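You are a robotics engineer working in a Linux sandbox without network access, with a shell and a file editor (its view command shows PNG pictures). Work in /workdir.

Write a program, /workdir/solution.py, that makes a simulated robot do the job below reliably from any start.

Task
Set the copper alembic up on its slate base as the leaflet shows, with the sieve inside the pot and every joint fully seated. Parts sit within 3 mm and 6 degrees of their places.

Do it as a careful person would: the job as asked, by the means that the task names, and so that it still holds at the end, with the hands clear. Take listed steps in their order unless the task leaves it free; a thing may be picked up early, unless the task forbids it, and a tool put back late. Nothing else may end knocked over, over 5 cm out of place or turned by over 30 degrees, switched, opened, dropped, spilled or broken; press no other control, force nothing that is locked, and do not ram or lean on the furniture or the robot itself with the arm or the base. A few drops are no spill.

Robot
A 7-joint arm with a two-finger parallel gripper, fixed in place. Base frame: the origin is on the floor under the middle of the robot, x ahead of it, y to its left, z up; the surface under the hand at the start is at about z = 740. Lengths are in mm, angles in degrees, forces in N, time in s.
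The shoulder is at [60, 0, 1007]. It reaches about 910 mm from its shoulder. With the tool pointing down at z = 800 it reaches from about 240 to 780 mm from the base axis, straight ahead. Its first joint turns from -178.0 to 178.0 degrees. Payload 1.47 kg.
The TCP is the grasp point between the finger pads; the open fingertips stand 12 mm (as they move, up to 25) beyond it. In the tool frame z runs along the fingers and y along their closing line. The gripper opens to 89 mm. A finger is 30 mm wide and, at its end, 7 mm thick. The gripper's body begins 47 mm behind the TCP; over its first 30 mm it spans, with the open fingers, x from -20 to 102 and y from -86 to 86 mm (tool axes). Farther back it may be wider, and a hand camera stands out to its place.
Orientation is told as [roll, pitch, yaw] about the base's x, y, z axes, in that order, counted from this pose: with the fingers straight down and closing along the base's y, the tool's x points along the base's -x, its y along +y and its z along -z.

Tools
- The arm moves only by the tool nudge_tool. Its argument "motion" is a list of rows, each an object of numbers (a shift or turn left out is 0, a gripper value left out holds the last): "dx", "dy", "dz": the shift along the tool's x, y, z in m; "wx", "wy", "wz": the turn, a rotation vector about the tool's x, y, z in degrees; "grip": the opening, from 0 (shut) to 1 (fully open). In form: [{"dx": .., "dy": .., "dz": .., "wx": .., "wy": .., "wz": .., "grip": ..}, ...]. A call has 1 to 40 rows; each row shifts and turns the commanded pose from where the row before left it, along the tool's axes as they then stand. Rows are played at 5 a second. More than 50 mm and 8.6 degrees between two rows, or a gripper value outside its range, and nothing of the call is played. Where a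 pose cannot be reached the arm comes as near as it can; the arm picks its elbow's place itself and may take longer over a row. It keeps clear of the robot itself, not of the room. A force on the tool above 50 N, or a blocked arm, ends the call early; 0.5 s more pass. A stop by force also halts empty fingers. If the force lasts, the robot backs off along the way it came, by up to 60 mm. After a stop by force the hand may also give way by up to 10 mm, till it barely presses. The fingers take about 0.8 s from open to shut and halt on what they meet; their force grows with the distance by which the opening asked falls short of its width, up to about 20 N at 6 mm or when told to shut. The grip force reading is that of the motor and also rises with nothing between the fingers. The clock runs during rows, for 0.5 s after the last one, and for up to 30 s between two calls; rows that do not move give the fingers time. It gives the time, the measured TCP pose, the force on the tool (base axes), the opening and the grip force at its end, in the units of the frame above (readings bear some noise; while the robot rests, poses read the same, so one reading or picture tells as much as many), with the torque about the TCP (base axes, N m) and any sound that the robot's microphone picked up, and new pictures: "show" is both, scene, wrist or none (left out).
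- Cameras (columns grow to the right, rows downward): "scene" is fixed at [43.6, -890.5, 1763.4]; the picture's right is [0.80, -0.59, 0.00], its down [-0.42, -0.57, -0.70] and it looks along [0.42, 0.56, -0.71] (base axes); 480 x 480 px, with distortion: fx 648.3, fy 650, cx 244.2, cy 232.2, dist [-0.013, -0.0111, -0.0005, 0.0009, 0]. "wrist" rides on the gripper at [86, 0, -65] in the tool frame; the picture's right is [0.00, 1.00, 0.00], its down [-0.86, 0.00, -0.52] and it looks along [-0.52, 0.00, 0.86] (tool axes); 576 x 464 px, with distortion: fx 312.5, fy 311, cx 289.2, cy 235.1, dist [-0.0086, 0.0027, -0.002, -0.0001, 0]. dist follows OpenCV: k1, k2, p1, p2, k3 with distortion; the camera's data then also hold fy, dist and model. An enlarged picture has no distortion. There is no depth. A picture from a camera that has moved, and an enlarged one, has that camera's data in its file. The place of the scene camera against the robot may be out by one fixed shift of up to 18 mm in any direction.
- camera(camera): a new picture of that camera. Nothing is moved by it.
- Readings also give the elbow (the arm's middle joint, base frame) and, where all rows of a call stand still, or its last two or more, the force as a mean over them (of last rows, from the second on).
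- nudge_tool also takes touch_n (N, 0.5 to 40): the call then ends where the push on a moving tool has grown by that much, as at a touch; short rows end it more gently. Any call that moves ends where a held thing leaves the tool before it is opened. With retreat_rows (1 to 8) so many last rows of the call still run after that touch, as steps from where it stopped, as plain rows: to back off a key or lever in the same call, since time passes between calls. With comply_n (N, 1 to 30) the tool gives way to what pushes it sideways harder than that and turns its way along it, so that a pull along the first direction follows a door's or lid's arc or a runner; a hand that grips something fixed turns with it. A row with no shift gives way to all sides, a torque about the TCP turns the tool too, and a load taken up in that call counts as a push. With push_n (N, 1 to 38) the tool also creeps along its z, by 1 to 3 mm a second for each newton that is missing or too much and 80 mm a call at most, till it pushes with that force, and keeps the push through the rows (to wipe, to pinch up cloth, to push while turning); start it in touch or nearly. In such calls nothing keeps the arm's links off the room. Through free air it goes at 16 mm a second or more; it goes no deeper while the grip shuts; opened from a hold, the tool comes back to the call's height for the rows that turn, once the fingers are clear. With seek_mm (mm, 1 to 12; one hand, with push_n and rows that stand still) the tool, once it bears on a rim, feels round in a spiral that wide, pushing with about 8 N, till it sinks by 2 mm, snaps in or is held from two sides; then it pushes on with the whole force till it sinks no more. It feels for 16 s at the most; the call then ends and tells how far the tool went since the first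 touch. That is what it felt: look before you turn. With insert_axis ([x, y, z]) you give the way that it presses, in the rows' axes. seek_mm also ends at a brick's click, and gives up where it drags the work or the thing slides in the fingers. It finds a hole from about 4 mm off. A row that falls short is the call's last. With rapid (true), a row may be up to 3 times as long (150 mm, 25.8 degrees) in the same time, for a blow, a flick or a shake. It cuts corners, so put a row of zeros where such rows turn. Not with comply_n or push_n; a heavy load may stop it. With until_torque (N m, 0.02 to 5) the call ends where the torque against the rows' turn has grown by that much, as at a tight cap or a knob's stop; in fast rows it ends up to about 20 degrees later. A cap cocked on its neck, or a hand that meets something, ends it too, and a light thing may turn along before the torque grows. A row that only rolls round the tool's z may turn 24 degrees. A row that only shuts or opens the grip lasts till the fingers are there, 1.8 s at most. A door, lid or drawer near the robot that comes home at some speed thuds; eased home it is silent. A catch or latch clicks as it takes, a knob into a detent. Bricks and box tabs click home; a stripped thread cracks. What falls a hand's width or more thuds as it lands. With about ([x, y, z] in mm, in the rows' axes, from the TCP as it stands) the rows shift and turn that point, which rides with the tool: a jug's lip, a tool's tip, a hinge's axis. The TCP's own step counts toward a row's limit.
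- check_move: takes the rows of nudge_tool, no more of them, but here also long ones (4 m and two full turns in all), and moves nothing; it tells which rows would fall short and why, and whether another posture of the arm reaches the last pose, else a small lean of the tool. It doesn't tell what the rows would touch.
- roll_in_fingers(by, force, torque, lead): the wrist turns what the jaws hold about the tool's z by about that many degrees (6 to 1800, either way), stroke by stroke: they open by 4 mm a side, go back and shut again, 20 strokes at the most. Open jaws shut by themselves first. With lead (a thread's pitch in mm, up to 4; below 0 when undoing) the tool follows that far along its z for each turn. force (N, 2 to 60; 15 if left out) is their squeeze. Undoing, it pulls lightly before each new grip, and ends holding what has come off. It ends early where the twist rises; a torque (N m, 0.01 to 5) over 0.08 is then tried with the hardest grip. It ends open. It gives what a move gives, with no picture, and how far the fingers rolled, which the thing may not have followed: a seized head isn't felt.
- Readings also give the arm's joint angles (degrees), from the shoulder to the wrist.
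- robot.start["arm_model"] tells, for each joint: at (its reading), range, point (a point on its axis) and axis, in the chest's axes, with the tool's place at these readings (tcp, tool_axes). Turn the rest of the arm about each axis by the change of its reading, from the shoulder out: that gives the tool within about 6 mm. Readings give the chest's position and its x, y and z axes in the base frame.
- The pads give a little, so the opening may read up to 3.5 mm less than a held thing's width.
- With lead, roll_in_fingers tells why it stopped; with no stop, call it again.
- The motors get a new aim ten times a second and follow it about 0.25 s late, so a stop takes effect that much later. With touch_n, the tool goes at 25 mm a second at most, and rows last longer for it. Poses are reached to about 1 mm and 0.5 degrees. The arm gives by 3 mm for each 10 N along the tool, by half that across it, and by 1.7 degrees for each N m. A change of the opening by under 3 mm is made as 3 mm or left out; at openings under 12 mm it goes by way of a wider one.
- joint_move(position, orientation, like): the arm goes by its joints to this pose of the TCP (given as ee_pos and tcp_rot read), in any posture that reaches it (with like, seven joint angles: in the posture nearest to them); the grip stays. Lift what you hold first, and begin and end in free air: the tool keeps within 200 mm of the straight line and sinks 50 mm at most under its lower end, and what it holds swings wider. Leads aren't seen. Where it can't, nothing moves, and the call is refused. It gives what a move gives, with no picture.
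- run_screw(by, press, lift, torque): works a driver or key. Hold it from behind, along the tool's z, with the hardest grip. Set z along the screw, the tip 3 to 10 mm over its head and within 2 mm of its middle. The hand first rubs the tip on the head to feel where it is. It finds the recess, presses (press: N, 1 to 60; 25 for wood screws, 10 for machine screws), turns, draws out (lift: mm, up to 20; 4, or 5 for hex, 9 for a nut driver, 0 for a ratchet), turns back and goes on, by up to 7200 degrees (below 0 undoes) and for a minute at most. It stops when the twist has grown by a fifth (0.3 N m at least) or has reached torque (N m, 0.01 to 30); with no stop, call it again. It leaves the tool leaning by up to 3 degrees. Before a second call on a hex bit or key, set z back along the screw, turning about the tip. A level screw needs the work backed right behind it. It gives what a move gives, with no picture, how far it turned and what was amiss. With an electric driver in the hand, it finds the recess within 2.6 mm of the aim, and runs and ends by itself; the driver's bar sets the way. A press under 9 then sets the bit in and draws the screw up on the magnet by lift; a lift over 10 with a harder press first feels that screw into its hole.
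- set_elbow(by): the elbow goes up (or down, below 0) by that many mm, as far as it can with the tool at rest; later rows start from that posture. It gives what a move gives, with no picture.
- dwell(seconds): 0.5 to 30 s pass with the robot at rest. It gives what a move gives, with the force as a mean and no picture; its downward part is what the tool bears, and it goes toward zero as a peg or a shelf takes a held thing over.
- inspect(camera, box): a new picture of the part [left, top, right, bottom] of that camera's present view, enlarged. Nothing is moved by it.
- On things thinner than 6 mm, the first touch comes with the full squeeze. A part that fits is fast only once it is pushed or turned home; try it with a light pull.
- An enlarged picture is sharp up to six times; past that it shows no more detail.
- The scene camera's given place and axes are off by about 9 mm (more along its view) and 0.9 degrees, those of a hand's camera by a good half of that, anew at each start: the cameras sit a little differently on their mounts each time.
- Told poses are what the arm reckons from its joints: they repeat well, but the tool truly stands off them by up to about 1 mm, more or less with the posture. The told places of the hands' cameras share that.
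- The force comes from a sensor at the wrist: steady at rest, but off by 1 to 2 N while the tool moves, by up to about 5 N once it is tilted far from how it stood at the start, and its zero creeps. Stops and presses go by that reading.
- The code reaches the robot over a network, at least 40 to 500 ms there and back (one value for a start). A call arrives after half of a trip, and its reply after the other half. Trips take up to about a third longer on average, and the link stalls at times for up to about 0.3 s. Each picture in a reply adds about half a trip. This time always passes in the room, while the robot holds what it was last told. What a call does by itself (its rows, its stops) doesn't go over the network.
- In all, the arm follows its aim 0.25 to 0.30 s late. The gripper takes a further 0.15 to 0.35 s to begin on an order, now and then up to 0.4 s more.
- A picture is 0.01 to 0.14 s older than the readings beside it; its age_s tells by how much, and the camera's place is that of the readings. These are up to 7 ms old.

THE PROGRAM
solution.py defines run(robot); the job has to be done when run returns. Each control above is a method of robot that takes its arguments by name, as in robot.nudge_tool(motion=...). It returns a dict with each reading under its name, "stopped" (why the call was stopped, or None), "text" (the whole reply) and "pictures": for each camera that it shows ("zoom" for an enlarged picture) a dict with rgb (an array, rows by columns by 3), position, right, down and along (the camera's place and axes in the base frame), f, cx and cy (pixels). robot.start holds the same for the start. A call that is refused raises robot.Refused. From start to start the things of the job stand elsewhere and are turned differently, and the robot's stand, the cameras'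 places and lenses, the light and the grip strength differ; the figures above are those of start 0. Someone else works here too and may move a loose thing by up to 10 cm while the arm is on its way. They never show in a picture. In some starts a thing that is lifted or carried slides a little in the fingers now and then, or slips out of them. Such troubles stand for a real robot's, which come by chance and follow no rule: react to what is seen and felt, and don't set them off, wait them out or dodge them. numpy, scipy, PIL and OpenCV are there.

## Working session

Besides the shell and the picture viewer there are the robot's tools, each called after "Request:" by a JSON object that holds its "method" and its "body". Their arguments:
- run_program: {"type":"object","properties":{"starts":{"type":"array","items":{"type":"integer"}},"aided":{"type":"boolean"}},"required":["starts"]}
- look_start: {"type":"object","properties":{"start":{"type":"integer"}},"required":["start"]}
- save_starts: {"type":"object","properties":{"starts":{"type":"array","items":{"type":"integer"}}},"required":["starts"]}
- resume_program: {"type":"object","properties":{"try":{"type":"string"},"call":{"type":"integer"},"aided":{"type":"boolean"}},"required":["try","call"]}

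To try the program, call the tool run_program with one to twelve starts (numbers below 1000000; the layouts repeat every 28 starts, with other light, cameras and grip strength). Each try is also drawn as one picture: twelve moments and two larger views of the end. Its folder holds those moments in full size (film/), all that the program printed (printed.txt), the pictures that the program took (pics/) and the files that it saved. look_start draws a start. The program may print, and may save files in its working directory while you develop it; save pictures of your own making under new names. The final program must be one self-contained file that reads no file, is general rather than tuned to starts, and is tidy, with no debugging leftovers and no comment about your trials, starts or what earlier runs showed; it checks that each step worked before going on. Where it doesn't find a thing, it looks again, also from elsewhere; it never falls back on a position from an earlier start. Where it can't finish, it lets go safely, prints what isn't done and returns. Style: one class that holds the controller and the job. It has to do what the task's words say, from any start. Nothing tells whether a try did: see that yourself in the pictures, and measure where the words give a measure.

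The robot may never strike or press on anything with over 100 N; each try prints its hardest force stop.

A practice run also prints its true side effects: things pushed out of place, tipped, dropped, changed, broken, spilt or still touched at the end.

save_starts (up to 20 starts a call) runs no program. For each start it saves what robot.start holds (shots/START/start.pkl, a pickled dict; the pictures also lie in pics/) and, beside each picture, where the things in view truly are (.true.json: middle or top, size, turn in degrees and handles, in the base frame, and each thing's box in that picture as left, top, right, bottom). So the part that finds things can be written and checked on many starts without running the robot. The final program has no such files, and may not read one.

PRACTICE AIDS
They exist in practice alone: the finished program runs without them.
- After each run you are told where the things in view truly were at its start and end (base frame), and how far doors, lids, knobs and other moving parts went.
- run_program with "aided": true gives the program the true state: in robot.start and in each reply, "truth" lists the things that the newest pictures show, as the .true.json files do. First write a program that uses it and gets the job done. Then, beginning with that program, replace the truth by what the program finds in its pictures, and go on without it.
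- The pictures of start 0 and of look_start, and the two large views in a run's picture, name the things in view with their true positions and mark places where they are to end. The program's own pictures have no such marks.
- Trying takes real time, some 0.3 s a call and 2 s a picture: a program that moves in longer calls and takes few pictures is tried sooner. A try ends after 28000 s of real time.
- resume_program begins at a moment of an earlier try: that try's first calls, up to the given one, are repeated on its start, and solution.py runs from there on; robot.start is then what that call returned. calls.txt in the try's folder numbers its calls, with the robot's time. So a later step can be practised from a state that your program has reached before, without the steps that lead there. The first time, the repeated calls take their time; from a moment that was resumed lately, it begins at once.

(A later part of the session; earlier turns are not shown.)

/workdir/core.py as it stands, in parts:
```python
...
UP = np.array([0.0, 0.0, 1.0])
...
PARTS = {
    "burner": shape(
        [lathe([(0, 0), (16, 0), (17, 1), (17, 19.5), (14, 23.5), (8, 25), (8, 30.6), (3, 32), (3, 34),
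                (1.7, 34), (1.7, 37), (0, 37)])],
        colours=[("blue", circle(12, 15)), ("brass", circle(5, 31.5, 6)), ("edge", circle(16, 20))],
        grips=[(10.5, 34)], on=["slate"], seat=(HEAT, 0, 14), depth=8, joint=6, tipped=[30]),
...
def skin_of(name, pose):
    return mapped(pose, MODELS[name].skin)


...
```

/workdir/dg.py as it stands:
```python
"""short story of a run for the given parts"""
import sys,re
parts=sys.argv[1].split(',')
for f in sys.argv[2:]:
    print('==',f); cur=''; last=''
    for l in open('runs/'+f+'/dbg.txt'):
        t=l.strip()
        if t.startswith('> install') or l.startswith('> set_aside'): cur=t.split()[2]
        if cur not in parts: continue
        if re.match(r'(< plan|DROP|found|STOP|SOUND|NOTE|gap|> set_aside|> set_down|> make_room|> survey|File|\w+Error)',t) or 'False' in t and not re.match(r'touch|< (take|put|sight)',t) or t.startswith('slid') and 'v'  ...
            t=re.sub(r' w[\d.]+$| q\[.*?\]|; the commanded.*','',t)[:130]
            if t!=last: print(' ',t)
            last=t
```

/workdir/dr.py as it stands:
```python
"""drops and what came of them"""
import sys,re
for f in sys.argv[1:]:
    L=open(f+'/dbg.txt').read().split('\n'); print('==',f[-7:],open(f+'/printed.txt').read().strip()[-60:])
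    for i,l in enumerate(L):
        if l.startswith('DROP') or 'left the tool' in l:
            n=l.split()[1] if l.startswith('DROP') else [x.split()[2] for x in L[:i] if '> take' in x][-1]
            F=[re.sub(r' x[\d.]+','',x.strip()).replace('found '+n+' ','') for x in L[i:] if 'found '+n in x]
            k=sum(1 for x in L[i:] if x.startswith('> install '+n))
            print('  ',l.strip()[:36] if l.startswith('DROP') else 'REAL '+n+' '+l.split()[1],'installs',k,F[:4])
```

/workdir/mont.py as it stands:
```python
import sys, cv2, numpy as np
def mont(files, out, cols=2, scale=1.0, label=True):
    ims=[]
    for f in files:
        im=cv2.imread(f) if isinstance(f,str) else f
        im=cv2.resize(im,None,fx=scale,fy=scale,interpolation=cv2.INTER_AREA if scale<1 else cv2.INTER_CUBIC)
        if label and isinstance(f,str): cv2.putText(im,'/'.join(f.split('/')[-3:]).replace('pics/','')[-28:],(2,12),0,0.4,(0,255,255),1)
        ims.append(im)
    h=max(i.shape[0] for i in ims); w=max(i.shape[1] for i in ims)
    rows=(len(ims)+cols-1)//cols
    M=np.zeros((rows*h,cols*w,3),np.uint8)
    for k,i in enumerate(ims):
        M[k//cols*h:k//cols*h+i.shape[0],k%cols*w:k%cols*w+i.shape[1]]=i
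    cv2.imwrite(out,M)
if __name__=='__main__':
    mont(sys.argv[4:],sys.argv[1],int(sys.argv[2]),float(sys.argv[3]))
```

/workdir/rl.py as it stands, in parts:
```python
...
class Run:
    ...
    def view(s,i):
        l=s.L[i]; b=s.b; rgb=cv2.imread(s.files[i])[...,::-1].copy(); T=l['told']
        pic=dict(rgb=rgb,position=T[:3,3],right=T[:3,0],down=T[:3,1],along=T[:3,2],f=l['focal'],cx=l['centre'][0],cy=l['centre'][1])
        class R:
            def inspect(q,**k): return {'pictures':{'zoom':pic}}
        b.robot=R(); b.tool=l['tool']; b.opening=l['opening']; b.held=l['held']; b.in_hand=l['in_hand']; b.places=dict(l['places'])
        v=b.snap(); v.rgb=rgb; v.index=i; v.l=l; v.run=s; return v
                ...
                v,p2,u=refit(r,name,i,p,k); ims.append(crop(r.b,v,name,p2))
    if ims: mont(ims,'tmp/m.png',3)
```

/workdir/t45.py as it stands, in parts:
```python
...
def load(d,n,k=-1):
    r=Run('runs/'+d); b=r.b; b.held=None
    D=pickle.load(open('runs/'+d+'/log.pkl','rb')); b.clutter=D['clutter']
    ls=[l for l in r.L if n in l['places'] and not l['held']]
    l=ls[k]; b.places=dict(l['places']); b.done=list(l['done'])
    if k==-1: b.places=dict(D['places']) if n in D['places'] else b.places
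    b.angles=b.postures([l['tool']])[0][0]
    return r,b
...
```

Request:
{"method": "run_program", "body": {"starts": [28,29,30,31,32,33,34,35,36,37,38,39], "aided": true}}

```text
start 28: the program ran to its end; ended at 2424 s after 1170 calls; force stops 0; side effects: none; picture: runs/027_start28/film.png
truly, at the start (base frame, mm): spirit burner middle [546.0, 139.0, 758.0], turned 98.0 degrees; glass receiver middle [436.0, -247.0, 760.0], turned -80.0 degrees; black stove middle [470.0, -88.0, 766.0], turned 48.0 degrees; brass stand middle [709.0, 189.0, 773.0], turned -179.0 degrees; copper pot middle [476.0, 32.0, 774.0], turned 13.0 degrees; plant sieve middle [474.0, -182.0, 756.0], turned -2.0 degrees; copper column middle [610.0, 46.0, 763.0], turned -31.0 degrees; onion dome middle [711.0, 38.0, 769.0], turned 137.0 degrees; cooling bucket middle [479.0, -516.0, 776.0], turned -83.0 degrees; cooling coil middle [475.0, -460.0, 763.0], turned 43.0 degrees; swan neck middle [665.0, -440.0, 803.0], turned -90.0 degrees; dial thermometer middle [710.0, -502.0, 757.0], turned -35.0 degrees; blue capped bottle middle [470.0, 274.0, 777.0], turned -90.0 degrees; pink capped bottle middle [534.0, 274.0, 777.0], turned -90.0 degrees; orange capped bottle middle [470.0, 337.0, 777.0], turned -90.0 degrees; black capped bottle middle [534.0, 337.0, 777.0], turned -90.0 degrees
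truly, at the end (base frame, mm): spirit burner middle [610.0, -126.0, 772.0], turned 68.0 degrees; glass receiver middle [610.0, -256.0, 774.0], turned -65.0 degrees; black stove middle [611.0, -126.0, 780.0], turned 48.0 degrees; brass stand middle [610.0, -255.0, 787.0], turned 136.0 degrees; copper pot middle [610.0, -126.0, 833.0], turned -2.0 degrees; copper column middle [610.0, -126.0, 880.0], turned -45.0 degrees; onion dome middle [610.0, -126.0, 922.0], turned 121.0 degrees; cooling bucket middle [609.0, -255.0, 849.0], turned -53.0 degrees; cooling coil middle [609.0, -255.0, 853.0], turned 153.0 degrees; swan neck middle [788.0, -365.0, 749.0], turned -82.0 degrees; dial thermometer middle [734.0, -510.0, 757.0], turned -140.0 degrees; slate alembic base middle [610.0, -190.0, 751.0], turned -90.0 degrees; alembic leaflet middle [884.0, -175.0, 873.0], turned -94.0 degrees
Not set up: neck, thermometer

start 29: the program ran to its end; ended at 3261 s after 1399 calls; force stops 0; side effects: none; picture: runs/027_start29/film.png
truly, at the start (base frame, mm): spirit burner middle [336.0, 598.0, 758.0], turned 142.0 degrees; glass receiver middle [541.0, 145.0, 760.0], turned -153.0 degrees; black stove middle [554.0, 463.0, 766.0], turned 22.0 degrees; brass stand middle [200.0, 557.0, 773.0], turned -135.0 degrees; copper pot middle [274.0, 384.0, 774.0], turned 129.0 degrees; plant sieve middle [383.0, 460.0, 756.0], turned -90.0 degrees; copper column middle [376.0, 286.0, 763.0], turned 75.0 degrees; onion dome middle [312.0, 506.0, 769.0], turned 57.0 degrees; cooling bucket middle [594.0, 67.0, 776.0], turned 121.0 degrees; cooling coil middle [699.0, 82.0, 763.0], turned 41.0 degrees; swan neck middle [746.0, 195.0, 803.0], turned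 -45.0 degrees; dial thermometer middle [841.0, 224.0, 757.0], turned 14.0 degrees; slate alembic base middle [530.0, 332.0, 751.0], turned -45.0 degrees; alembic leaflet middle [707.0, 608.0, 873.0], turned -31.0 degrees
truly, at the end (base frame, mm): spirit burner middle [484.0, 378.0, 772.0], turned 112.0 degrees; glass receiver middle [577.0, 287.0, 774.0], turned -138.0 degrees; black stove middle [485.0, 379.0, 780.0], turned 22.0 degrees; brass stand middle [576.0, 287.0, 787.0], turned -179.0 degrees; copper pot middle [485.0, 379.0, 833.0], turned 93.0 degrees; copper column middle [485.0, 379.0, 880.0], turned 75.0 degrees; onion dome middle [485.0, 379.0, 922.0], turned 28.0 degrees; cooling bucket middle [576.0, 286.0, 849.0], turned 136.0 degrees; cooling coil middle [576.0, 286.0, 853.0], turned 60.0 degrees; swan neck middle [530.0, 333.0, 941.0], turned -46.0 degrees; dial thermometer middle [485.0, 380.0, 982.0], turned 50.0 degrees; slate alembic base middle [530.0, 332.0, 751.0], turned -45.0 degrees; alembic leaflet middle [707.0, 608.0, 873.0], turned -31.0 degrees
The alembic is set up.

start 30: the program ran to its end; ended at 2242 s after 968 calls; force stops 0; side effects: none; picture: runs/027_start30/film.png
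truly, at the start (base frame, mm): spirit burner middle [289.0, 340.0, 758.0], turned 116.0 degrees; glass receiver middle [338.0, 239.0, 760.0], turned -143.0 degrees; black stove middle [527.0, 451.0, 766.0], turned 133.0 degrees; brass stand middle [179.0, 760.0, 773.0], turned 98.0 degrees; copper pot middle [151.0, 460.0, 774.0], turned 13.0 degrees; plant sieve middle [279.0, 503.0, 756.0], turned -140.0 degrees; copper column middle [365.0, 573.0, 763.0], turned -163.0 degrees; onion dome middle [216.0, 580.0, 769.0], turned 101.0 degrees; cooling bucket middle [522.0, 67.0, 776.0], turned -7.0 degrees; cooling coil middle [680.0, 294.0, 763.0], turned -105.0 degrees; swan neck middle [640.0, 230.0, 803.0], turned -45.0 degrees; dial thermometer middle [503.0, 165.0, 757.0], turned 171.0 degrees; slate alembic base middle [424.0, 368.0, 751.0], turned -45.0 degrees; alembic leaflet middle [596.0, 646.0, 873.0], turned -45.0 degrees
truly, at the end (base frame, mm): spirit burner middle [378.0, 415.0, 772.0], turned 113.0 degrees; glass receiver middle [471.0, 322.0, 774.0], turned -140.0 degrees; black stove middle [378.0, 414.0, 780.0], turned 148.0 degrees; brass stand middle [471.0, 322.0, 787.0], turned 83.0 degrees; copper pot middle [379.0, 414.0, 833.0], turned -18.0 degrees; copper column middle [379.0, 414.0, 880.0], turned -178.0 degrees; onion dome middle [380.0, 414.0, 922.0], turned 71.0 degrees; cooling bucket middle [471.0, 321.0, 849.0], turned 23.0 degrees; cooling coil middle [471.0, 321.0, 853.0], turned -68.0 degrees; swan neck middle [670.0, 289.0, 749.0], turned -66.0 degrees; dial thermometer middle [503.0, 165.0, 757.0], turned 171.0 degrees; slate alembic base middle [424.0, 368.0, 751.0], turned -45.0 degrees; alembic leaflet middle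 [596.0, 646.0, 873.0], turned -45.0 degrees
Not set up: neck, thermometer

start 31: the program ran to its end; ended at 2462 s after 957 calls; force stops 0; side effects: none; picture: runs/027_start31/film.png
truly, at the start (base frame, mm): spirit burner middle [272.0, 349.0, 758.0], turned 162.0 degrees; glass receiver middle [534.0, 407.0, 760.0], turned 65.0 degrees; black stove middle [257.0, 625.0, 766.0], turned 88.0 degrees; brass stand middle [292.0, 774.0, 773.0], turned 142.0 degrees; copper pot middle [126.0, 518.0, 774.0], turned -56.0 degrees; plant sieve middle [401.0, 192.0, 756.0], turned -129.0 degrees; copper column middle [329.0, 500.0, 763.0], turned -135.0 degrees; onion dome middle [449.0, 544.0, 769.0], turned 137.0 degrees; cooling bucket middle [574.0, 74.0, 776.0], turned 136.0 degrees; cooling coil middle [492.0, 150.0, 763.0], turned 173.0 degrees; swan neck middle [640.0, 230.0, 803.0], turned -45.0 degrees; dial thermometer middle [496.0, 454.0, 757.0], turned -17.0 degrees; slate alembic base middle [424.0, 368.0, 751.0], turned -45.0 degrees; blue capped bottle middle [-3.0, 597.0, 777.0], turned -45.0 degrees; pink capped bottle middle [42.0, 642.0, 777.0], turned -45.0 degrees
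truly, at the end (base frame, mm): spirit burner middle [378.0, 414.0, 772.0], turned 155.0 degrees; glass receiver middle [470.0, 321.0, 774.0], turned 88.0 degrees; black stove middle [379.0, 414.0, 780.0], turned 58.0 degrees; brass stand middle [471.0, 322.0, 787.0], turned 142.0 degrees; copper pot middle [379.0, 414.0, 833.0], turned -86.0 degrees; copper column middle [379.0, 414.0, 880.0], turned -150.0 degrees; onion dome middle [379.0, 414.0, 922.0], turned 137.0 degrees; cooling bucket middle [471.0, 322.0, 849.0], turned 166.0 degrees; cooling coil middle [471.0, 323.0, 853.0], turned -97.0 degrees; swan neck middle [704.0, 232.0, 749.0], turned -29.0 degrees; dial thermometer middle [496.0, 454.0, 757.0], turned -17.0 degrees; alembic leaflet middle [634.0, 566.0, 873.0], turned -45.0 degrees; slate alembic base middle [424.0, 368.0, 751.0], turned -45.0 degrees
Not set up: neck, thermometer

start 32: the program ran to its end; ended at 2976 s after 1081 calls; force stops 0; side effects: none; picture: runs/027_start32/film.png
truly, at the start (base frame, mm): spirit burner middle [656.0, 286.0, 758.0], turned -147.0 degrees; glass receiver middle [370.0, -242.0, 760.0], turned -74.0 degrees; black stove middle [633.0, -97.0, 766.0], turned 147.0 degrees; brass stand middle [491.0, 273.0, 773.0], turned -117.0 degrees; copper pot middle [501.0, 126.0, 774.0], turned -85.0 degrees; plant sieve middle [390.0, -85.0, 756.0], turned 101.0 degrees; copper column middle [380.0, 143.0, 763.0], turned -4.0 degrees; onion dome middle [385.0, 61.0, 769.0], turned 174.0 degrees; cooling bucket middle [389.0, -364.0, 776.0], turned -141.0 degrees; cooling coil middle [650.0, -316.0, 763.0], turned 9.0 degrees; swan neck middle [565.0, -340.0, 803.0], turned -90.0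 degrees; dial thermometer middle [395.0, -179.0, 757.0], turned 43.0 degrees; slate alembic base middle [510.0, -90.0, 751.0], turned -90.0 degrees; alembic leaflet middle [827.0, -153.0, 873.0], turned -91.0 degrees
truly, at the end (base frame, mm): spirit burner middle [510.0, -25.0, 772.0], turned -177.0 degrees; glass receiver middle [510.0, -155.0, 774.0], turned -59.0 degrees; black stove middle [510.0, -25.0, 780.0], turned 147.0 degrees; brass stand middle [510.0, -155.0, 787.0], turned -163.0 degrees; copper pot middle [510.0, -26.0, 833.0], turned -100.0 degrees; plant sieve middle [510.0, -25.0, 868.0], turned 115.0 degrees; copper column middle [510.0, -26.0, 880.0], turned -33.0 degrees; onion dome middle [523.0, -103.0, 783.0], turned 154.0 degrees; cooling bucket middle [510.0, -155.0, 849.0], turned -109.0 degrees; cooling coil middle [510.0, -155.0, 853.0], turned 16.0 degrees; swan neck middle [621.0, -159.0, 759.0], turned -142.0 degrees; dial thermometer middle [395.0, -179.0, 757.0], turned 43.0 degrees; slate alembic base middle [510.0, -90.0, 751.0], turned -90.0 degrees; alembic leaflet middle [827.0, -153.0, 873.0], turned -91.0 degrees
Not set up: dome, neck, thermometer

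start 33: the program ran to its end; ended at 1781 s after 804 calls; force stops 0; side effects: none; picture: runs/027_start33/film.png
truly, at the start (base frame, mm): spirit burner middle [177.0, 535.0, 758.0], turned 23.0 degrees; glass receiver middle [536.0, 100.0, 760.0], turned -43.0 degrees; black stove middle [393.0, 283.0, 766.0], turned -52.0 degrees; brass stand middle [375.0, 479.0, 773.0], turned 176.0 degrees; copper pot middle [268.0, 425.0, 774.0], turned 122.0 degrees; plant sieve middle [511.0, 502.0, 756.0], turned -166.0 degrees; copper column middle [449.0, 553.0, 763.0], turned 64.0 degrees; onion dome middle [335.0, 614.0, 769.0], turned 5.0 degrees; cooling bucket middle [453.0, 205.0, 776.0], turned -137.0 degrees; cooling coil middle [593.0, 129.0, 763.0], turned -136.0 degrees; swan neck middle [746.0, 195.0, 803.0], turned -45.0 degrees; dial thermometer middle [607.0, 15.0, 757.0], turned -167.0 degrees; blue capped bottle middle [103.0, 561.0, 777.0], turned -45.0 degrees; orange capped bottle middle [59.0, 606.0, 777.0], turned -45.0 degrees; pink capped bottle middle [148.0, 607.0, 777.0], turned -45.0 degrees; black capped bottle middle [104.0, 651.0, 777.0], turned -45.0 degrees
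truly, at the end (base frame, mm): spirit burner middle [484.0, 379.0, 772.0], turned 68.0 degrees; glass receiver middle [576.0, 287.0, 774.0], turned -28.0 degrees; black stove middle [484.0, 379.0, 780.0], turned -52.0 degrees; brass stand middle [576.0, 286.0, 787.0], turned 145.0 degrees; copper pot middle [484.0, 379.0, 833.0], turned 107.0 degrees; copper column middle [484.0, 379.0, 880.0], turned 49.0 degrees; onion dome middle [485.0, 379.0, 922.0], turned -25.0 degrees; cooling bucket middle [577.0, 286.0, 849.0], turned -136.0 degrees; cooling coil middle [577.0, 287.0, 853.0], turned -77.0 degrees; swan neck middle [530.0, 333.0, 941.0], turned -45.0 degrees; dial thermometer middle [484.0, 379.0, 982.0], turned -42.0 degrees; slate alembic base middle [530.0, 332.0, 751.0], turned -45.0 degrees; alembic leaflet middle [820.0, 486.0, 873.0], turned -62.0 degrees
The alembic is set up.

start 34: the program ran to its end; ended at 2787 s after 1193 calls; force stops 0; side effects: none; picture: runs/027_start34/film.png
truly, at the start (base frame, mm): spirit burner middle [397.0, 430.0, 758.0], turned 33.0 degrees; glass receiver middle [610.0, -48.0, 760.0], turned -121.0 degrees; black stove middle [320.0, 305.0, 766.0], turned -60.0 degrees; brass stand middle [279.0, 448.0, 773.0], turned -1.0 degrees; copper pot middle [276.0, 661.0, 774.0], turned -151.0 degrees; plant sieve middle [520.0, 437.0, 756.0], turned -164.0 degrees; copper column middle [648.0, 342.0, 763.0], turned 46.0 degrees; onion dome middle [188.0, 487.0, 769.0], turned 118.0 degrees; cooling bucket middle [663.0, 1.0, 776.0], turned -61.0 degrees; cooling coil middle [531.0, 34.0, 763.0], turned -3.0 degrees; swan neck middle [711.0, 159.0, 803.0], turned -45.0 degrees; dial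 thermometer middle [681.0, 272.0, 757.0], turned -87.0 degrees; blue capped bottle middle [68.0, 526.0, 777.0], turned -45.0 degrees; pink capped bottle middle [113.0, 571.0, 777.0], turned -45.0 degrees; orange capped bottle middle [23.0, 571.0, 777.0], turned -45.0 degrees; black capped bottle middle [68.0, 616.0, 777.0], turned -45.0 degrees
truly, at the end (base frame, mm): spirit burner middle [449.0, 344.0, 772.0], turned 18.0 degrees; glass receiver middle [542.0, 252.0, 774.0], turned -91.0 degrees; black stove middle [449.0, 343.0, 780.0], turned -75.0 degrees; brass stand middle [541.0, 251.0, 787.0], turned -31.0 degrees; copper pot middle [450.0, 344.0, 833.0], turned 179.0 degrees; copper column middle [450.0, 344.0, 880.0], turned 61.0 degrees; onion dome middle [451.0, 344.0, 922.0], turned 88.0 degrees; cooling bucket middle [542.0, 251.0, 849.0], turned -31.0 degrees; cooling coil middle [542.0, 251.0, 853.0], turned -138.0 degrees; swan neck middle [691.0, 266.0, 749.0], turned -47.0 degrees; dial thermometer middle [640.0, 146.0, 771.0], turned 69.0 degrees; slate alembic base middle [495.0, 297.0, 751.0], turned -45.0 degrees; alembic leaflet middle [720.0, 506.0, 873.0], turned -47.0 degrees
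Not set up: neck, thermometer

start 35: the program ran to its end; ended at 2667 s after 1168 calls; force stops 0; side effects: al neck on the floor; picture: runs/027_start35/film.png
truly, at the start (base frame, mm): spirit burner middle [54.0, 527.0, 758.0], turned -30.0 degrees; glass receiver middle [391.0, 232.0, 760.0], turned 111.0 degrees; black stove middle [142.0, 484.0, 766.0], turned 138.0 degrees; brass stand middle [453.0, 512.0, 773.0], turned 15.0 degrees; copper pot middle [198.0, 712.0, 774.0], turned -13.0 degrees; plant sieve middle [254.0, 378.0, 756.0], turned -52.0 degrees; copper column middle [103.0, 594.0, 763.0], turned 99.0 degrees; onion dome middle [240.0, 580.0, 769.0], turned 67.0 degrees; cooling bucket middle [698.0, 419.0, 776.0], turned -64.0 degrees; cooling coil middle [588.0, 200.0, 800.0], turned -45.0 degrees; swan neck middle [605.0, 265.0, 803.0], turned -45.0 degrees; dial thermometer middle [411.0, 154.0, 757.0], turned 4.0 degrees; slate alembic base middle [389.0, 403.0, 751.0], turned -45.0 degrees
truly, at the end (base frame, mm): spirit burner middle [342.0, 449.0, 772.0], turned -60.0 degrees; glass receiver middle [435.0, 358.0, 774.0], turned 125.0 degrees; black stove middle [343.0, 450.0, 780.0], turned 108.0 degrees; brass stand middle [435.0, 357.0, 787.0], turned 15.0 degrees; copper pot middle [343.0, 449.0, 833.0], turned -28.0 degrees; copper column middle [343.0, 449.0, 880.0], turned 69.0 degrees; onion dome middle [344.0, 448.0, 922.0], turned 52.0 degrees; cooling bucket middle [436.0, 357.0, 849.0], turned -49.0 degrees; cooling coil middle [436.0, 357.0, 853.0], turned 148.0 degrees; swan neck middle [193.0, 182.0, 9.0], turned 141.0 degrees; dial thermometer middle [440.0, 153.0, 751.0], turned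 23.0 degrees; slate alembic base middle [389.0, 403.0, 751.0], turned -45.0 degrees; alembic leaflet middle [533.0, 693.0, 873.0], turned -44.0 degrees
Not set up: neck, thermometer

start 36: the program ran to its end; ended at 3127 s after 1539 calls; force stops 0; side effects: none; picture: runs/027_start36/film.png
truly, at the start (base frame, mm): spirit burner middle [265.0, 323.0, 758.0], turned 168.0 degrees; glass receiver middle [523.0, 114.0, 760.0], turned 69.0 degrees; black stove middle [127.0, 444.0, 766.0], turned 129.0 degrees; brass stand middle [188.0, 714.0, 773.0], turned -160.0 degrees; copper pot middle [216.0, 502.0, 774.0], turned -114.0 degrees; plant sieve middle [538.0, 460.0, 756.0], turned -123.0 degrees; copper column middle [294.0, 610.0, 763.0], turned 15.0 degrees; onion dome middle [449.0, 559.0, 769.0], turned 152.0 degrees; cooling bucket middle [392.0, 179.0, 776.0], turned 107.0 degrees; cooling coil middle [657.0, 322.0, 763.0], turned -178.0 degrees; swan neck middle [640.0, 230.0, 803.0], turned -45.0 degrees; dial thermometer middle [727.0, 216.0, 757.0], turned 22.0 degrees; slate alembic base middle [424.0, 368.0, 751.0], turned -45.0 degrees; alembic leaflet middle [571.0, 660.0, 873.0], turned -45.0 degrees
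truly, at the end (base frame, mm): spirit burner middle [378.0, 414.0, 772.0], turned 168.0 degrees; black stove middle [378.0, 414.0, 780.0], turned 99.0 degrees; brass stand middle [470.0, 322.0, 787.0], turned 153.0 degrees; copper pot middle [379.0, 414.0, 833.0], turned -129.0 degrees; copper column middle [379.0, 415.0, 880.0], turned 0.0 degrees; onion dome middle [379.0, 415.0, 922.0], turned 152.0 degrees; cooling bucket middle [470.0, 322.0, 849.0], turned 122.0 degrees; swan neck middle [424.0, 369.0, 941.0], turned -45.0 degrees; dial thermometer middle [144.0, 483.0, 757.0], turned 135.0 degrees; blue capped bottle middle [-3.0, 597.0, 777.0], turned -45.0 degrees; pink capped bottle middle [42.0, 642.0, 777.0], turned -45.0 degrees; black capped bottle middle [-2.0, 687.0, 777.0], turned -45.0 degrees; coffee bean jar middle [81.0, 718.0, 760.0], turned -45.0 degrees; slate alembic base middle [424.0, 368.0, 751.0], turned -45.0 degrees; stepped side panel middle [81.0, 831.0, 830.0], turned -45.0 degrees
Not set up: thermometer

start 37: the program ran to its end; ended at 1891 s after 858 calls; force stops 0; side effects: none; picture: runs/027_start37/film.png
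truly, at the start (base frame, mm): spirit burner middle [13.0, 582.0, 758.0], turned -93.0 degrees; glass receiver middle [437.0, 125.0, 760.0], turned -80.0 degrees; black stove middle [239.0, 298.0, 766.0], turned 126.0 degrees; brass stand middle [111.0, 629.0, 773.0], turned -159.0 degrees; copper pot middle [139.0, 517.0, 774.0], turned -37.0 degrees; plant sieve middle [527.0, 99.0, 756.0], turned 49.0 degrees; copper column middle [371.0, 505.0, 763.0], turned -148.0 degrees; onion dome middle [327.0, 590.0, 769.0], turned -135.0 degrees; cooling bucket middle [328.0, 221.0, 776.0], turned -56.0 degrees; cooling coil middle [589.0, 318.0, 763.0], turned -156.0 degrees; swan neck middle [569.0, 230.0, 803.0], turned -45.0 degrees; dial thermometer middle [649.0, 232.0, 757.0], turned 168.0 degrees; slate alembic base middle [353.0, 368.0, 751.0], turned -45.0 degrees; alembic leaflet middle [557.0, 617.0, 873.0], turned -51.0 degrees
truly, at the end (base frame, mm): spirit burner middle [308.0, 414.0, 772.0], turned -138.0 degrees; glass receiver middle [399.0, 322.0, 774.0], turned -51.0 degrees; black stove middle [307.0, 414.0, 780.0], turned 125.0 degrees; brass stand middle [400.0, 322.0, 787.0], turned 156.0 degrees; copper pot middle [307.0, 414.0, 833.0], turned -66.0 degrees; plant sieve middle [308.0, 414.0, 868.0], turned 94.0 degrees; copper column middle [371.0, 505.0, 763.0], turned -148.0 degrees; onion dome middle [327.0, 590.0, 769.0], turned -135.0 degrees; cooling bucket middle [400.0, 322.0, 849.0], turned -56.0 degrees; cooling coil middle [536.0, 378.0, 796.0], turned -147.0 degrees; swan neck middle [569.0, 230.0, 803.0], turned -45.0 degrees; dial thermometer middle [649.0, 232.0, 757.0], turned 168.0 degrees; slate alembic base middle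 [353.0, 368.0, 751.0], turned -45.0 degrees
Not set up: coil, column, dome, neck, thermometer

start 38: the program ran to its end; ended at 2689 s after 1179 calls; force stops 0; side effects: al sieve on the floor; picture: runs/027_start38/film.png
truly, at the start (base frame, mm): spirit burner middle [292.0, 619.0, 758.0], turned -36.0 degrees; glass receiver middle [574.0, 129.0, 760.0], turned 143.0 degrees; black stove middle [401.0, 291.0, 766.0], turned 110.0 degrees; brass stand middle [221.0, 666.0, 773.0], turned -141.0 degrees; copper pot middle [312.0, 765.0, 774.0], turned -60.0 degrees; plant sieve middle [579.0, 39.0, 756.0], turned -2.0 degrees; copper column middle [278.0, 527.0, 763.0], turned 92.0 degrees; onion dome middle [417.0, 575.0, 769.0], turned 170.0 degrees; cooling bucket middle [510.0, 164.0, 776.0], turned 114.0 degrees; cooling coil middle [619.0, 54.0, 763.0], turned -25.0 degrees; swan neck middle [711.0, 230.0, 803.0], turned -45.0 degrees; dial thermometer middle [576.0, 433.0, 757.0], turned -153.0 degrees; slate alembic base middle [495.0, 368.0, 751.0], turned -45.0 degrees; blue capped bottle middle [68.0, 597.0, 777.0], turned -45.0 degrees; pink capped bottle middle [113.0, 642.0, 777.0], turned -45.0 degrees; coffee bean jar middle [152.0, 718.0, 760.0], turned -45.0 degrees
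truly, at the end (base frame, mm): glass receiver middle [541.0, 322.0, 774.0], turned -172.0 degrees; black stove middle [449.0, 414.0, 780.0], turned 110.0 degrees; brass stand middle [541.0, 322.0, 787.0], turned 174.0 degrees; copper pot middle [449.0, 414.0, 833.0], turned -90.0 degrees; plant sieve middle [288.0, -264.0, 13.0], turned -15.0 degrees; copper column middle [278.0, 527.0, 763.0], turned 92.0 degrees; onion dome middle [417.0, 575.0, 769.0], turned 170.0 degrees; cooling bucket middle [541.0, 323.0, 849.0], turned 130.0 degrees; cooling coil middle [541.0, 323.0, 853.0], turned -35.0 degrees; swan neck middle [711.0, 230.0, 803.0], turned -45.0 degrees; dial thermometer middle [576.0, 433.0, 757.0], turned -153.0 degrees; slate alembic base middle [495.0, 368.0, 751.0], turned -45.0 degrees; alembic leaflet middle [687.0, 612.0, 873.0], turned -39.0 degrees
Not set up: sieve, column, dome, neck, thermometer

start 39: the program ran to its end; ended at 1705 s after 869 calls; force stops 0; side effects: al coil on the floor; picture: runs/027_start39/film.png
truly, at the start (base frame, mm): spirit burner middle [318.0, 410.0, 758.0], turned 77.0 degrees; glass receiver middle [635.0, 275.0, 760.0], turned 43.0 degrees; black stove middle [346.0, 227.0, 766.0], turned -136.0 degrees; brass stand middle [203.0, 452.0, 773.0], turned -90.0 degrees; copper pot middle [272.0, 329.0, 774.0], turned -43.0 degrees; plant sieve middle [674.0, -60.0, 756.0], turned -74.0 degrees; copper column middle [561.0, 333.0, 763.0], turned 9.0 degrees; onion dome middle [473.0, 415.0, 769.0], turned 102.0 degrees; cooling bucket middle [788.0, 104.0, 776.0], turned 64.0 degrees; cooling coil middle [565.0, -85.0, 763.0], turned 17.0 degrees; swan neck middle [711.0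, 89.0, 803.0], turned -45.0 degrees; dial thermometer middle [516.0, 8.0, 757.0], turned -38.0 degrees; slate alembic base middle [495.0, 226.0, 751.0], turned -45.0 degrees
truly, at the end (base frame, mm): spirit burner middle [449.0, 272.0, 772.0], turned 63.0 degrees; glass receiver middle [541.0, 181.0, 774.0], turned 43.0 degrees; black stove middle [449.0, 273.0, 780.0], turned -135.0 degrees; brass stand middle [541.0, 181.0, 787.0], turned -150.0 degrees; copper pot middle [449.0, 273.0, 833.0], turned -58.0 degrees; plant sieve middle [450.0, 273.0, 868.0], turned -29.0 degrees; copper column middle [561.0, 333.0, 763.0], turned 9.0 degrees; onion dome middle [473.0, 415.0, 769.0], turned 102.0 degrees; cooling bucket middle [542.0, 181.0, 849.0], turned 79.0 degrees; swan neck middle [711.0, 89.0, 803.0], turned -45.0 degrees; dial thermometer middle [516.0, 8.0, 757.0], turned -38.0 degrees; slate alembic base middle [495.0, 226.0, 751.0], turned -45.0 degrees; alembic leaflet middle [715.0, 452.0, 873.0], turned -38.0 degrees
Not set up: coil, column, dome, neck, thermometer
```

```bash
cd /workdir; python3 dr.py runs/027_* | cut -c1-230 | sed "s/ at \[[^]]*\]//g"; for s in 38 39 37; do echo "== $s"; grep -n "STOP\|SOUND\|DROP\|NOTE moved" runs/027_start$s/dbg.txt | cut -c1-170 | head -12; done
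```

```text
== start28 Not set up: neck, thermometer
   DROP coil side 39 z 874 view 92 installs 1 ['e0 lean90/90', 'e0 lean90/90']
   DROP neck side 43 z 942 view 150 installs 7 ['e21 lean136/97 NOTE wrong', 'e19 lean137/97 NOTE wrong']
== start29 The alembic is set up.
   DROP coil side 54 z 868 view 112 installs 1 ['e1 lean90/90']
   DROP neck side 31 z 934 view 153 installs 1 ['e1 lean31/31']
   DROP thermometer side 17 z 868 view  installs 7 ['e0 lean180/180', 'e1 lean87/90']
== start30 Not set up: neck, thermometer
   DROP coil side 56 z 866 view 46 installs 1 ['e0 lean91/90']
   REAL burner 219 installs 1 ['e0 lean0/0']
   DROP neck side 41 z 923 view 159 installs 7 ['e1 lean98/97', 'e1 lean97/97', 'e1 lean98/97', 'e1 lean97/97']
== start31 Not set up: neck, thermometer
   DROP coil side 42 z 853 view 103 installs 2 ['e1 lean90/90', 'e0 lean91/90']
   REAL coil 461 installs 1 ['e0 lean91/90']
   DROP neck side 63 z 909 view 160 installs 7 ['e1 lean98/97', 'e1 lean97/97', 'e1 lean98/97', 'e1 lean97/97']
== start32 Not set up: dome, neck, thermometer
   REAL coil 357 installs 1 ['e1 lean90/90']
   DROP neck side 27 z 933 view 133 installs 2 ['e0 lean98/97', 'e1 lean98/97', 'e1 lean116/115']
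   REAL neck 603 installs 1 ['e1 lean98/97', 'e1 lean116/115']
== start33 The alembic is set up.
   DROP coil side 15 z 849 view 100 installs 1 ['e1 lean90/90']
   DROP neck side 40 z 930 view 141 installs 1 ['e2 lean43/42']
   DROP thermometer side 28 z 859 view  installs 1 ['e1 lean89/90']
== start34 Not set up: neck, thermometer
   DROP coil side 32 z 842 view 92 installs 1 ['e1 lean91/91']
   DROP neck side 70 z 920 view 133 installs 7 ['e0 lean98/97', 'e0 lean98/97', 'e3 lean110/97']
   DROP thermometer side 11 z 849 view  installs 0 ['e1 lean55/55']
== start35 Not set up: neck, thermometer
   DROP coil side 23 z 958 view 83 installs 1 ['e0 lean90/90']
   DROP neck side 37 z 936 view 134 installs 7 ['e0 lean97/97', 'e1 lean97/97']
== start36 Not set up: thermometer
   DROP coil side 44 z 846 view 119 installs 1 ['e1 lean90/90']
   DROP neck side 64 z 918 view 167 installs 1 ['e1 lean73/73']
   DROP thermometer side 19 z 868 view  installs 7 ['e1 lean180/180', 'e22 lean92/90 NOTE wrong', 'e1 lean90/90']
== start37 Not set up: coil, column, dome, neck, thermometer
   DROP coil side 27 z 851 view 92 installs 7 []
== start38 Not set up: sieve, column, dome, neck, thermometer
   DROP coil side 15 z 850 view 83 installs 1 ['e0 lean90/90']
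== start39 Not set up: coil, column, dome, neck, thermometer
   DROP coil side 59 z 858 view 92 installs 7 []
== 38
162:   NOTE moved sieve call 328 [579.0, 39.0, 756.0] -> [332.0, -230.0, 141.0] tilt 23
163:   NOTE moved sieve call 329 [332.0, -230.0, 141.0] -> [288.0, -264.0, 13.0] tilt 115
164:DROP coil side 15 z 850 view 83
== 39
177:DROP coil side 59 z 858 view 92
== 37
185:DROP coil side 27 z 851 view 92
188:   NOTE moved coil call 360 [537.0, 379.0, 796.0] -> [536.0, 378.0, 871.0] tilt 180
189:   NOTE moved coil call 361 [536.0, 378.0, 871.0] -> [536.0, 378.0, 796.0] tilt 180
```

```bash
cd /workdir && sed -n 140,166p runs/027_start38/dbg.txt | cut -c1-190; sed -n 316,331p runs/027_start38/calls.txt | tr '\n' ';'
```

```text
       fit pot [72] u0.62 d [0.4, -0.4, -1.5] [0.6, -0.3, -0.0] err [-0.2, -1.6, -1.5] tilt 0.6/0
      grip bias [-0.6, -0.0, 1.1] [-0.2, 0.4, -0.1] w48.1 True
  < take pot True w48.1
  > put pot call 289 t 542
      slid [-0.3, 0.0, 0.8] [-0.0, 0.0, -0.0] view 74 true [-0.3, 0.1, 0.3] err [0.4, -1.1, -0.4] tilt 0.1/0
         fit stove [75] u0.70 d [0.4, -0.3, 0.0] [0.0, 0.0, 0.0] err [-0.3, -0.2, 0.0] tilt 0.0/0
        slid [0.3, 0.0, -0.6] [0.0, -0.0, -0.0] view 76 true [-0.1, 0.7, 0.1] err [-0.6, -0.7, -0.1] tilt 0.2/0
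          touch: False off goal [-0.2, -0.3, 5.8] F [0.1, 0.5, 0.9] call 300
        gap -0.2 drift [-0.2, -0.3] call 300
         fit pot [77] u0.54 d [-0.5, -0.2, 0.0] [0.0, 0.0, 0.0] err [-0.8, -0.4, 0.3] tilt 0.0/0
  < put pot True w88.3
< install pot None w88.3
> hemmed_in  call 306 t 569
< hemmed_in  [] w88.3
> install coil call 306 t 569
   joint_move 308 like [15.3, -16.4, -0.4, 124.4, 2.9, 46.1, -6.5] got [15.1, -16.3, -0.2, 124.4, 3.4, 46.1, -7.0]
  < plan coil w18 lean16 set75 r14 c32 q[-8.0, 25.0, 5.0, 119.0, 25.0, 32.0, -90.0] w88.3
  > take coil call 310 t 590
       fit coil [79] u0.47 d [-0.4, -0.4, -0.0] [0.0, -0.0, 0.0] err [-1.5, -1.7, 1.1] tilt 90.8/90
       fit coil [80] u0.55 d [-0.0, 0.4, -2.2] [-0.2, 0.2, -0.1] err [-1.5, -1.3, -1.2] tilt 90.6/90
       fit coil [81] u0.57 d [-0.5, -0.0, -1.4] [-0.1, 0.0, 0.0] err [-2.0, -1.7, -0.4] tilt 90.8/90
      grip bias [-0.8, -0.0, 1.9] [-0.0, -0.4, 0.1] w17.9 True
   NOTE moved sieve call 328 [579.0, 39.0, 756.0] -> [332.0, -230.0, 141.0] tilt 23
   NOTE moved sieve call 329 [332.0, -230.0, 141.0] -> [288.0, -264.0, 13.0] tilt 115
DROP coil side 15 z 850 view 83
  < take coil False w0.0
  > recover coil call 330 t 622
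316 602.7 s nudge_tool;317 604.0 s nudge_tool;318 604.1 s inspect;319 609.3 s nudge_tool;320 610.2 s nudge_tool;321 611.2 s nudge_tool;322 611.3 s inspect;323 612.9 s nudge_tool;324 613.9 s dwell;325 614.0 s inspect;326 617.0 s nudge_tool;327 618.7 s nudge_tool;328 619.9 s nudge_tool;329 621.1 s nudge_tool;330 622.1 s dwell;331 625.9 s nudge_tool;
```

```bash
cd /workdir && cat > t51.py <<'E'
import sys
from rl import *
r=Run('runs/'+sys.argv[1]); ims=[]
for i in map(int,sys.argv[2:]):
    v=r.view(i); im=v.rgb[...,::-1].copy(); cv2.putText(im,f"{i} {v.l['stack'][-1][0]}",(4,18),0,0.6,(0,255,255),2); ims.append(im)
mont(ims,'tmp/m.png',3)
E
python3 t51.py 027_start38 78 79 80 81 82 83; python3 - <<'E'
import pickle,numpy as np,core
G=pickle.load(open('runs/027_start38/log.pkl','rb'))['log']
for i in range(78,84): print(i,G[i]['call'],np.round(G[i]['tool'][:3,3]),np.round(G[i]['tool'][:3,2],2),np.round(G[i]['tool'][:3,1],2),{n:G[i]['truth'][n]['centre'] for n in ('sieve','coil') if n in G[i]['truth']})
E
```

```text
78 310 [ 535.  134. 1082.] [ 0.41  0.16 -0.9 ] [ 0.35 -0.94 -0.  ] {'sieve': [579.0, 39.0, 756.0], 'coil': [619.0, 54.0, 763.0]}
79 315 [589. -11. 820.] [ 0.11  0.25 -0.96] [ 0.9  -0.43 -0.  ] {'sieve': [579.0, 39.0, 756.0], 'coil': [619.0, 54.0, 763.0]}
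80 318 [583. -21. 839.] [ 0.11  0.24 -0.96] [ 0.9  -0.43 -0.  ] {'sieve': [579.0, 39.0, 756.0], 'coil': [619.0, 54.0, 763.0]}
81 322 [591.  -4. 777.] [ 0.12  0.25 -0.96] [ 0.91 -0.42  0.  ] {'sieve': [579.0, 39.0, 756.0], 'coil': [619.0, 54.0, 763.0]}
82 325 [591.  -4. 777.] [ 0.12  0.25 -0.96] [ 0.91 -0.42  0.  ] {'sieve': [579.0, 39.0, 756.0], 'coil': [619.0, 54.0, 763.0]}
83 336 [476. 384. 990.] [-0.06  0.07 -1.  ] [-0.74 -0.68 -0.  ] {'sieve': [288.0, -264.0, 13.0], 'coil': [586.0, 94.0, 763.0]}
```

View /workdir/tmp/m.png

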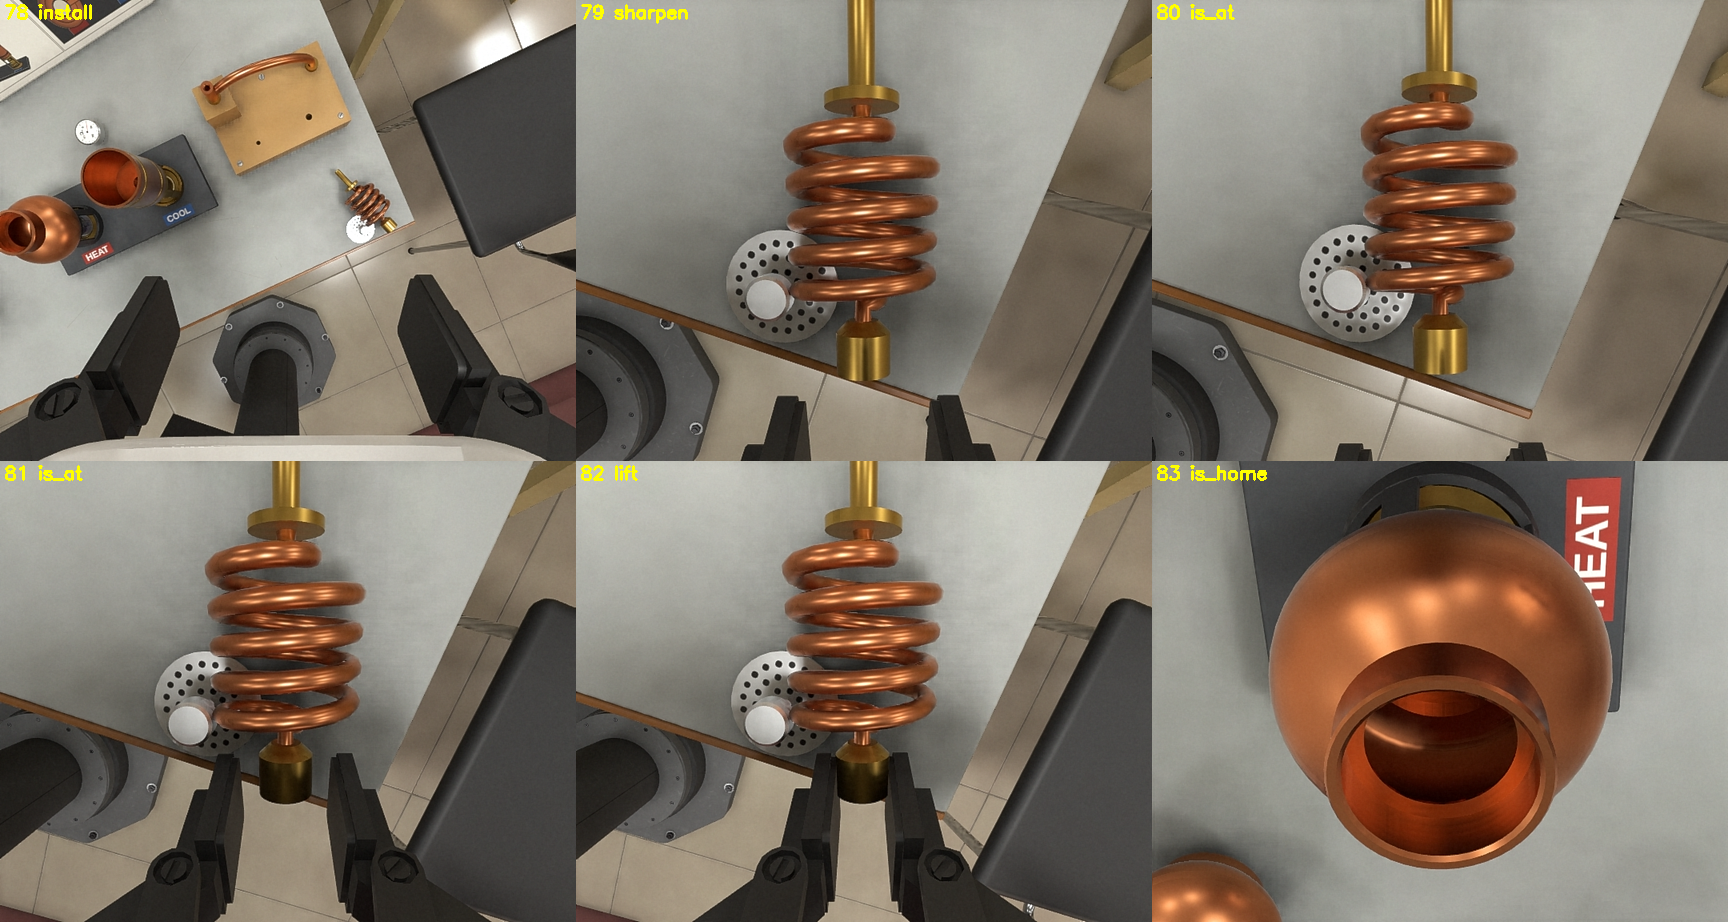

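```bash
cd /workdir && cat > t52.py <<'E'
import glob,pickle,numpy as np
from core import *
seen={}
for d in sorted(glob.glob('runs/01[457]_*')+glob.glob('runs/02[457]_*')):
    try: G=pickle.load(open(d+'/log.pkl','rb'))['log']
    except Exception as x: continue
    k=int(d.split('start')[1])%28
    F=[l['places'] for l in G if l['stack'] and l['stack'][0][0] in('install','take','set_aside')]
    if F: seen[k]=(d,F[0])
for k,(d,P) in sorted(seen.items()):
    out=[]
    for n in P:
        if n not in PARTS: continue
        for m in P:
            if m==n or m in('slate','rest','leaflet'): continue
            T=cKDTree(skin_of(m,P[m])); g=min(T.query(skin_of(n,P[n])+UP*h)[0].min() for h in (0,5,10,20,30,45))
            if g<14: out.append(f'{n}>{m} {g:.0f}')
    if out: print(k,d[5:],out)
print(len(seen))
E
python3 t52.py; python3 dg.py neck 027_start30 027_start31 027_start34 027_start35 027_start32 | grep -v "survey\|make_room\|> set_aside" | sed "s/ at \[[^]]*\]//g" | uniq | cut -c1-110 | head -150
```

```text
0 027_start28 ['coil>bucket 1', 'bucket>coil 1']
10 027_start38 ['sieve>coil 1', 'coil>sieve 2']
28
== 027_start30
  < plan neck w10 lean0 set0 r56 c5
  DROP neck side 41 z 923 view 159
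  found neck e1 lean98/97
  < plan neck None
  < set_aside neck False
  found neck e1 lean97/97
  < plan neck None
  < set_aside neck False
  found neck e1 lean98/97
  < plan neck None
  < set_aside neck False
  found neck e1 lean97/97
  < plan neck None
  < set_aside neck False
  found neck e1 lean97/97
  < plan neck None
  < set_aside neck False
  found neck e1 lean97/97
  < plan neck None
  < set_aside neck False
  found neck e1 lean97/97
  < plan neck None
  < set_aside neck False
  found neck e1 lean98/97
== 027_start31
  < plan neck w10 lean0 set0 r39 c3
  DROP neck side 63 z 909 view 160
  found neck e1 lean98/97
  < plan neck None
  < set_aside neck False
  found neck e1 lean97/97
  < plan neck None
  < set_aside neck False
  found neck e1 lean98/97
  < plan neck None
  < set_aside neck False
  found neck e1 lean97/97
  < plan neck None
  < set_aside neck False
  found neck e1 lean97/97
  < plan neck None
  < set_aside neck False
  found neck e1 lean97/97
  < plan neck None
  < set_aside neck False
  found neck e1 lean98/97
  < plan neck None
  < set_aside neck False
  found neck e1 lean97/97
== 027_start34
  < plan neck w10 lean0 set0 r56 c5
  NOTE moved thermometer call 523 [681.0, 272.0, 757.0] -> [689.0, 266.0, 751.0] tilt 55
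  NOTE moved thermometer call 524 [689.0, 266.0, 751.0] -> [712.0, 277.0, 751.0] tilt 55
  DROP neck side 70 z 920 view 133
  NOTE review gone ['thermometer'] view 140
  found neck e0 lean98/97
  found thermometer e1 lean56/55
  < plan neck None
  < plan neck w10 lean10 set96 r3 c64
  < set_aside neck False
  < plan thermometer w34 lean4 set60 r10 c37
  DROP thermometer side 11 z 849 view 148
  < plan neck None
  < plan neck w10 lean10 set96 r3 c68
  < set_aside neck False
  found neck e0 lean98/97
  < plan neck None
  < plan neck w10 lean10 set96 r3 c76
  < set_aside neck False
  found thermometer e1 lean55/55
  found neck e3 lean110/97
  < plan neck None
  < set_aside neck False
  < plan thermometer w34 lean5 set60 r4 c78
  gap 1.8 drift [-0.3, 0.4] call 1015
  < plan neck None
  < plan neck w10 lean0 set110 r2 c68
  < set_aside neck False
  < plan thermometer w34 lean12 set12 r18 c20
  gap 17.5 drift [0.6, 0.3] call 1055
  < insert  False
  gap 18.1 drift [0.7, 0.5] call 1071
  < insert  False
  gap 17.0 drift [1.0, 0.9] call 1083
  < insert  False
  gap 18.6 drift [0.5, 0.0] call 1095
  < insert  False
  gap 17.5 drift [0.8, -0.0] call 1107
  < insert  False
  gap 0.6 drift [-0.3, -0.9] call 1118
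  < plan neck None
  < plan neck w10 lean0 set110 r2 c73
  < set_aside neck False
  < plan thermometer w34 lean0 set0 r20 c17
  gap -0.6 drift [0.1, 1.4] call 1154
  < plan neck None
  < plan neck w10 lean0 set110 r3 c83
  < set_aside neck False
  < plan thermometer w34 lean0 set0 r20 c24
  gap -0.3 drift [-0.2, -0.6] call 1187
== 027_start35
  < plan neck w10 lean0 set0 r56 c1
  DROP neck side 37 z 936 view 134
  found neck e0 lean97/97
  < plan neck None
  < plan neck w10 lean35 set87 r19 c40
  gap -4.8 drift [-1.0, 0.1] call 600
  < sharpen neck False
  < let_go neck False
  found neck e1 lean97/97
  < plan neck w10 lean12 set92 r26 c49
  gap -1.3 drift [0.3, 0.2] call 678
  < sharpen neck False
  NOTE moved thermometer call 685 [411.0, 154.0, 757.0] -> [440.0, 153.0, 751.0] tilt 55
  < is_home neck False
  < let_go neck False
  NOTE review gone ['thermometer'] view 181
  found thermometer e1 lean56/55
== 027_start32
  < plan neck w10 lean0 set0 r57 c3
  DROP neck side 27 z 933 view 133
  found neck e0 lean98/97
  < plan neck w10 lean38 set76 r17 c100
  < look_closely dome False
  < look_closely coil False
  gap 11.3 drift [-3.1, 0.8] call 590
  < insert  False
  > set_down  call 592 t 1228
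  STOP 603 nudge_tool stopped in row 19: the held thing left the tool
  found neck e1 lean98/97
  < plan neck w10 lean38 set76 r18 c109
  < look_closely dome False
  < look_closely coil False
  gap -0.1 drift [0.5, 0.1] call 666
  NOTE moved dome call 669 [511.0, -25.0, 922.0] -> [510.0, -49.0, 935.0] tilt 19
  NOTE moved dome call 670 [510.0, -49.0, 935.0] -> [511.0, -22.0, 928.0] tilt 24
  < sharpen neck False
  NOTE moved dome call 673 [511.0, -22.0, 928.0] -> [523.0, -103.0, 783.0] tilt 0
  < is_home neck False
  < let_go neck False
  < is_home dome False
  found dome e0 lean0/0
  found neck e1 lean116/115
```

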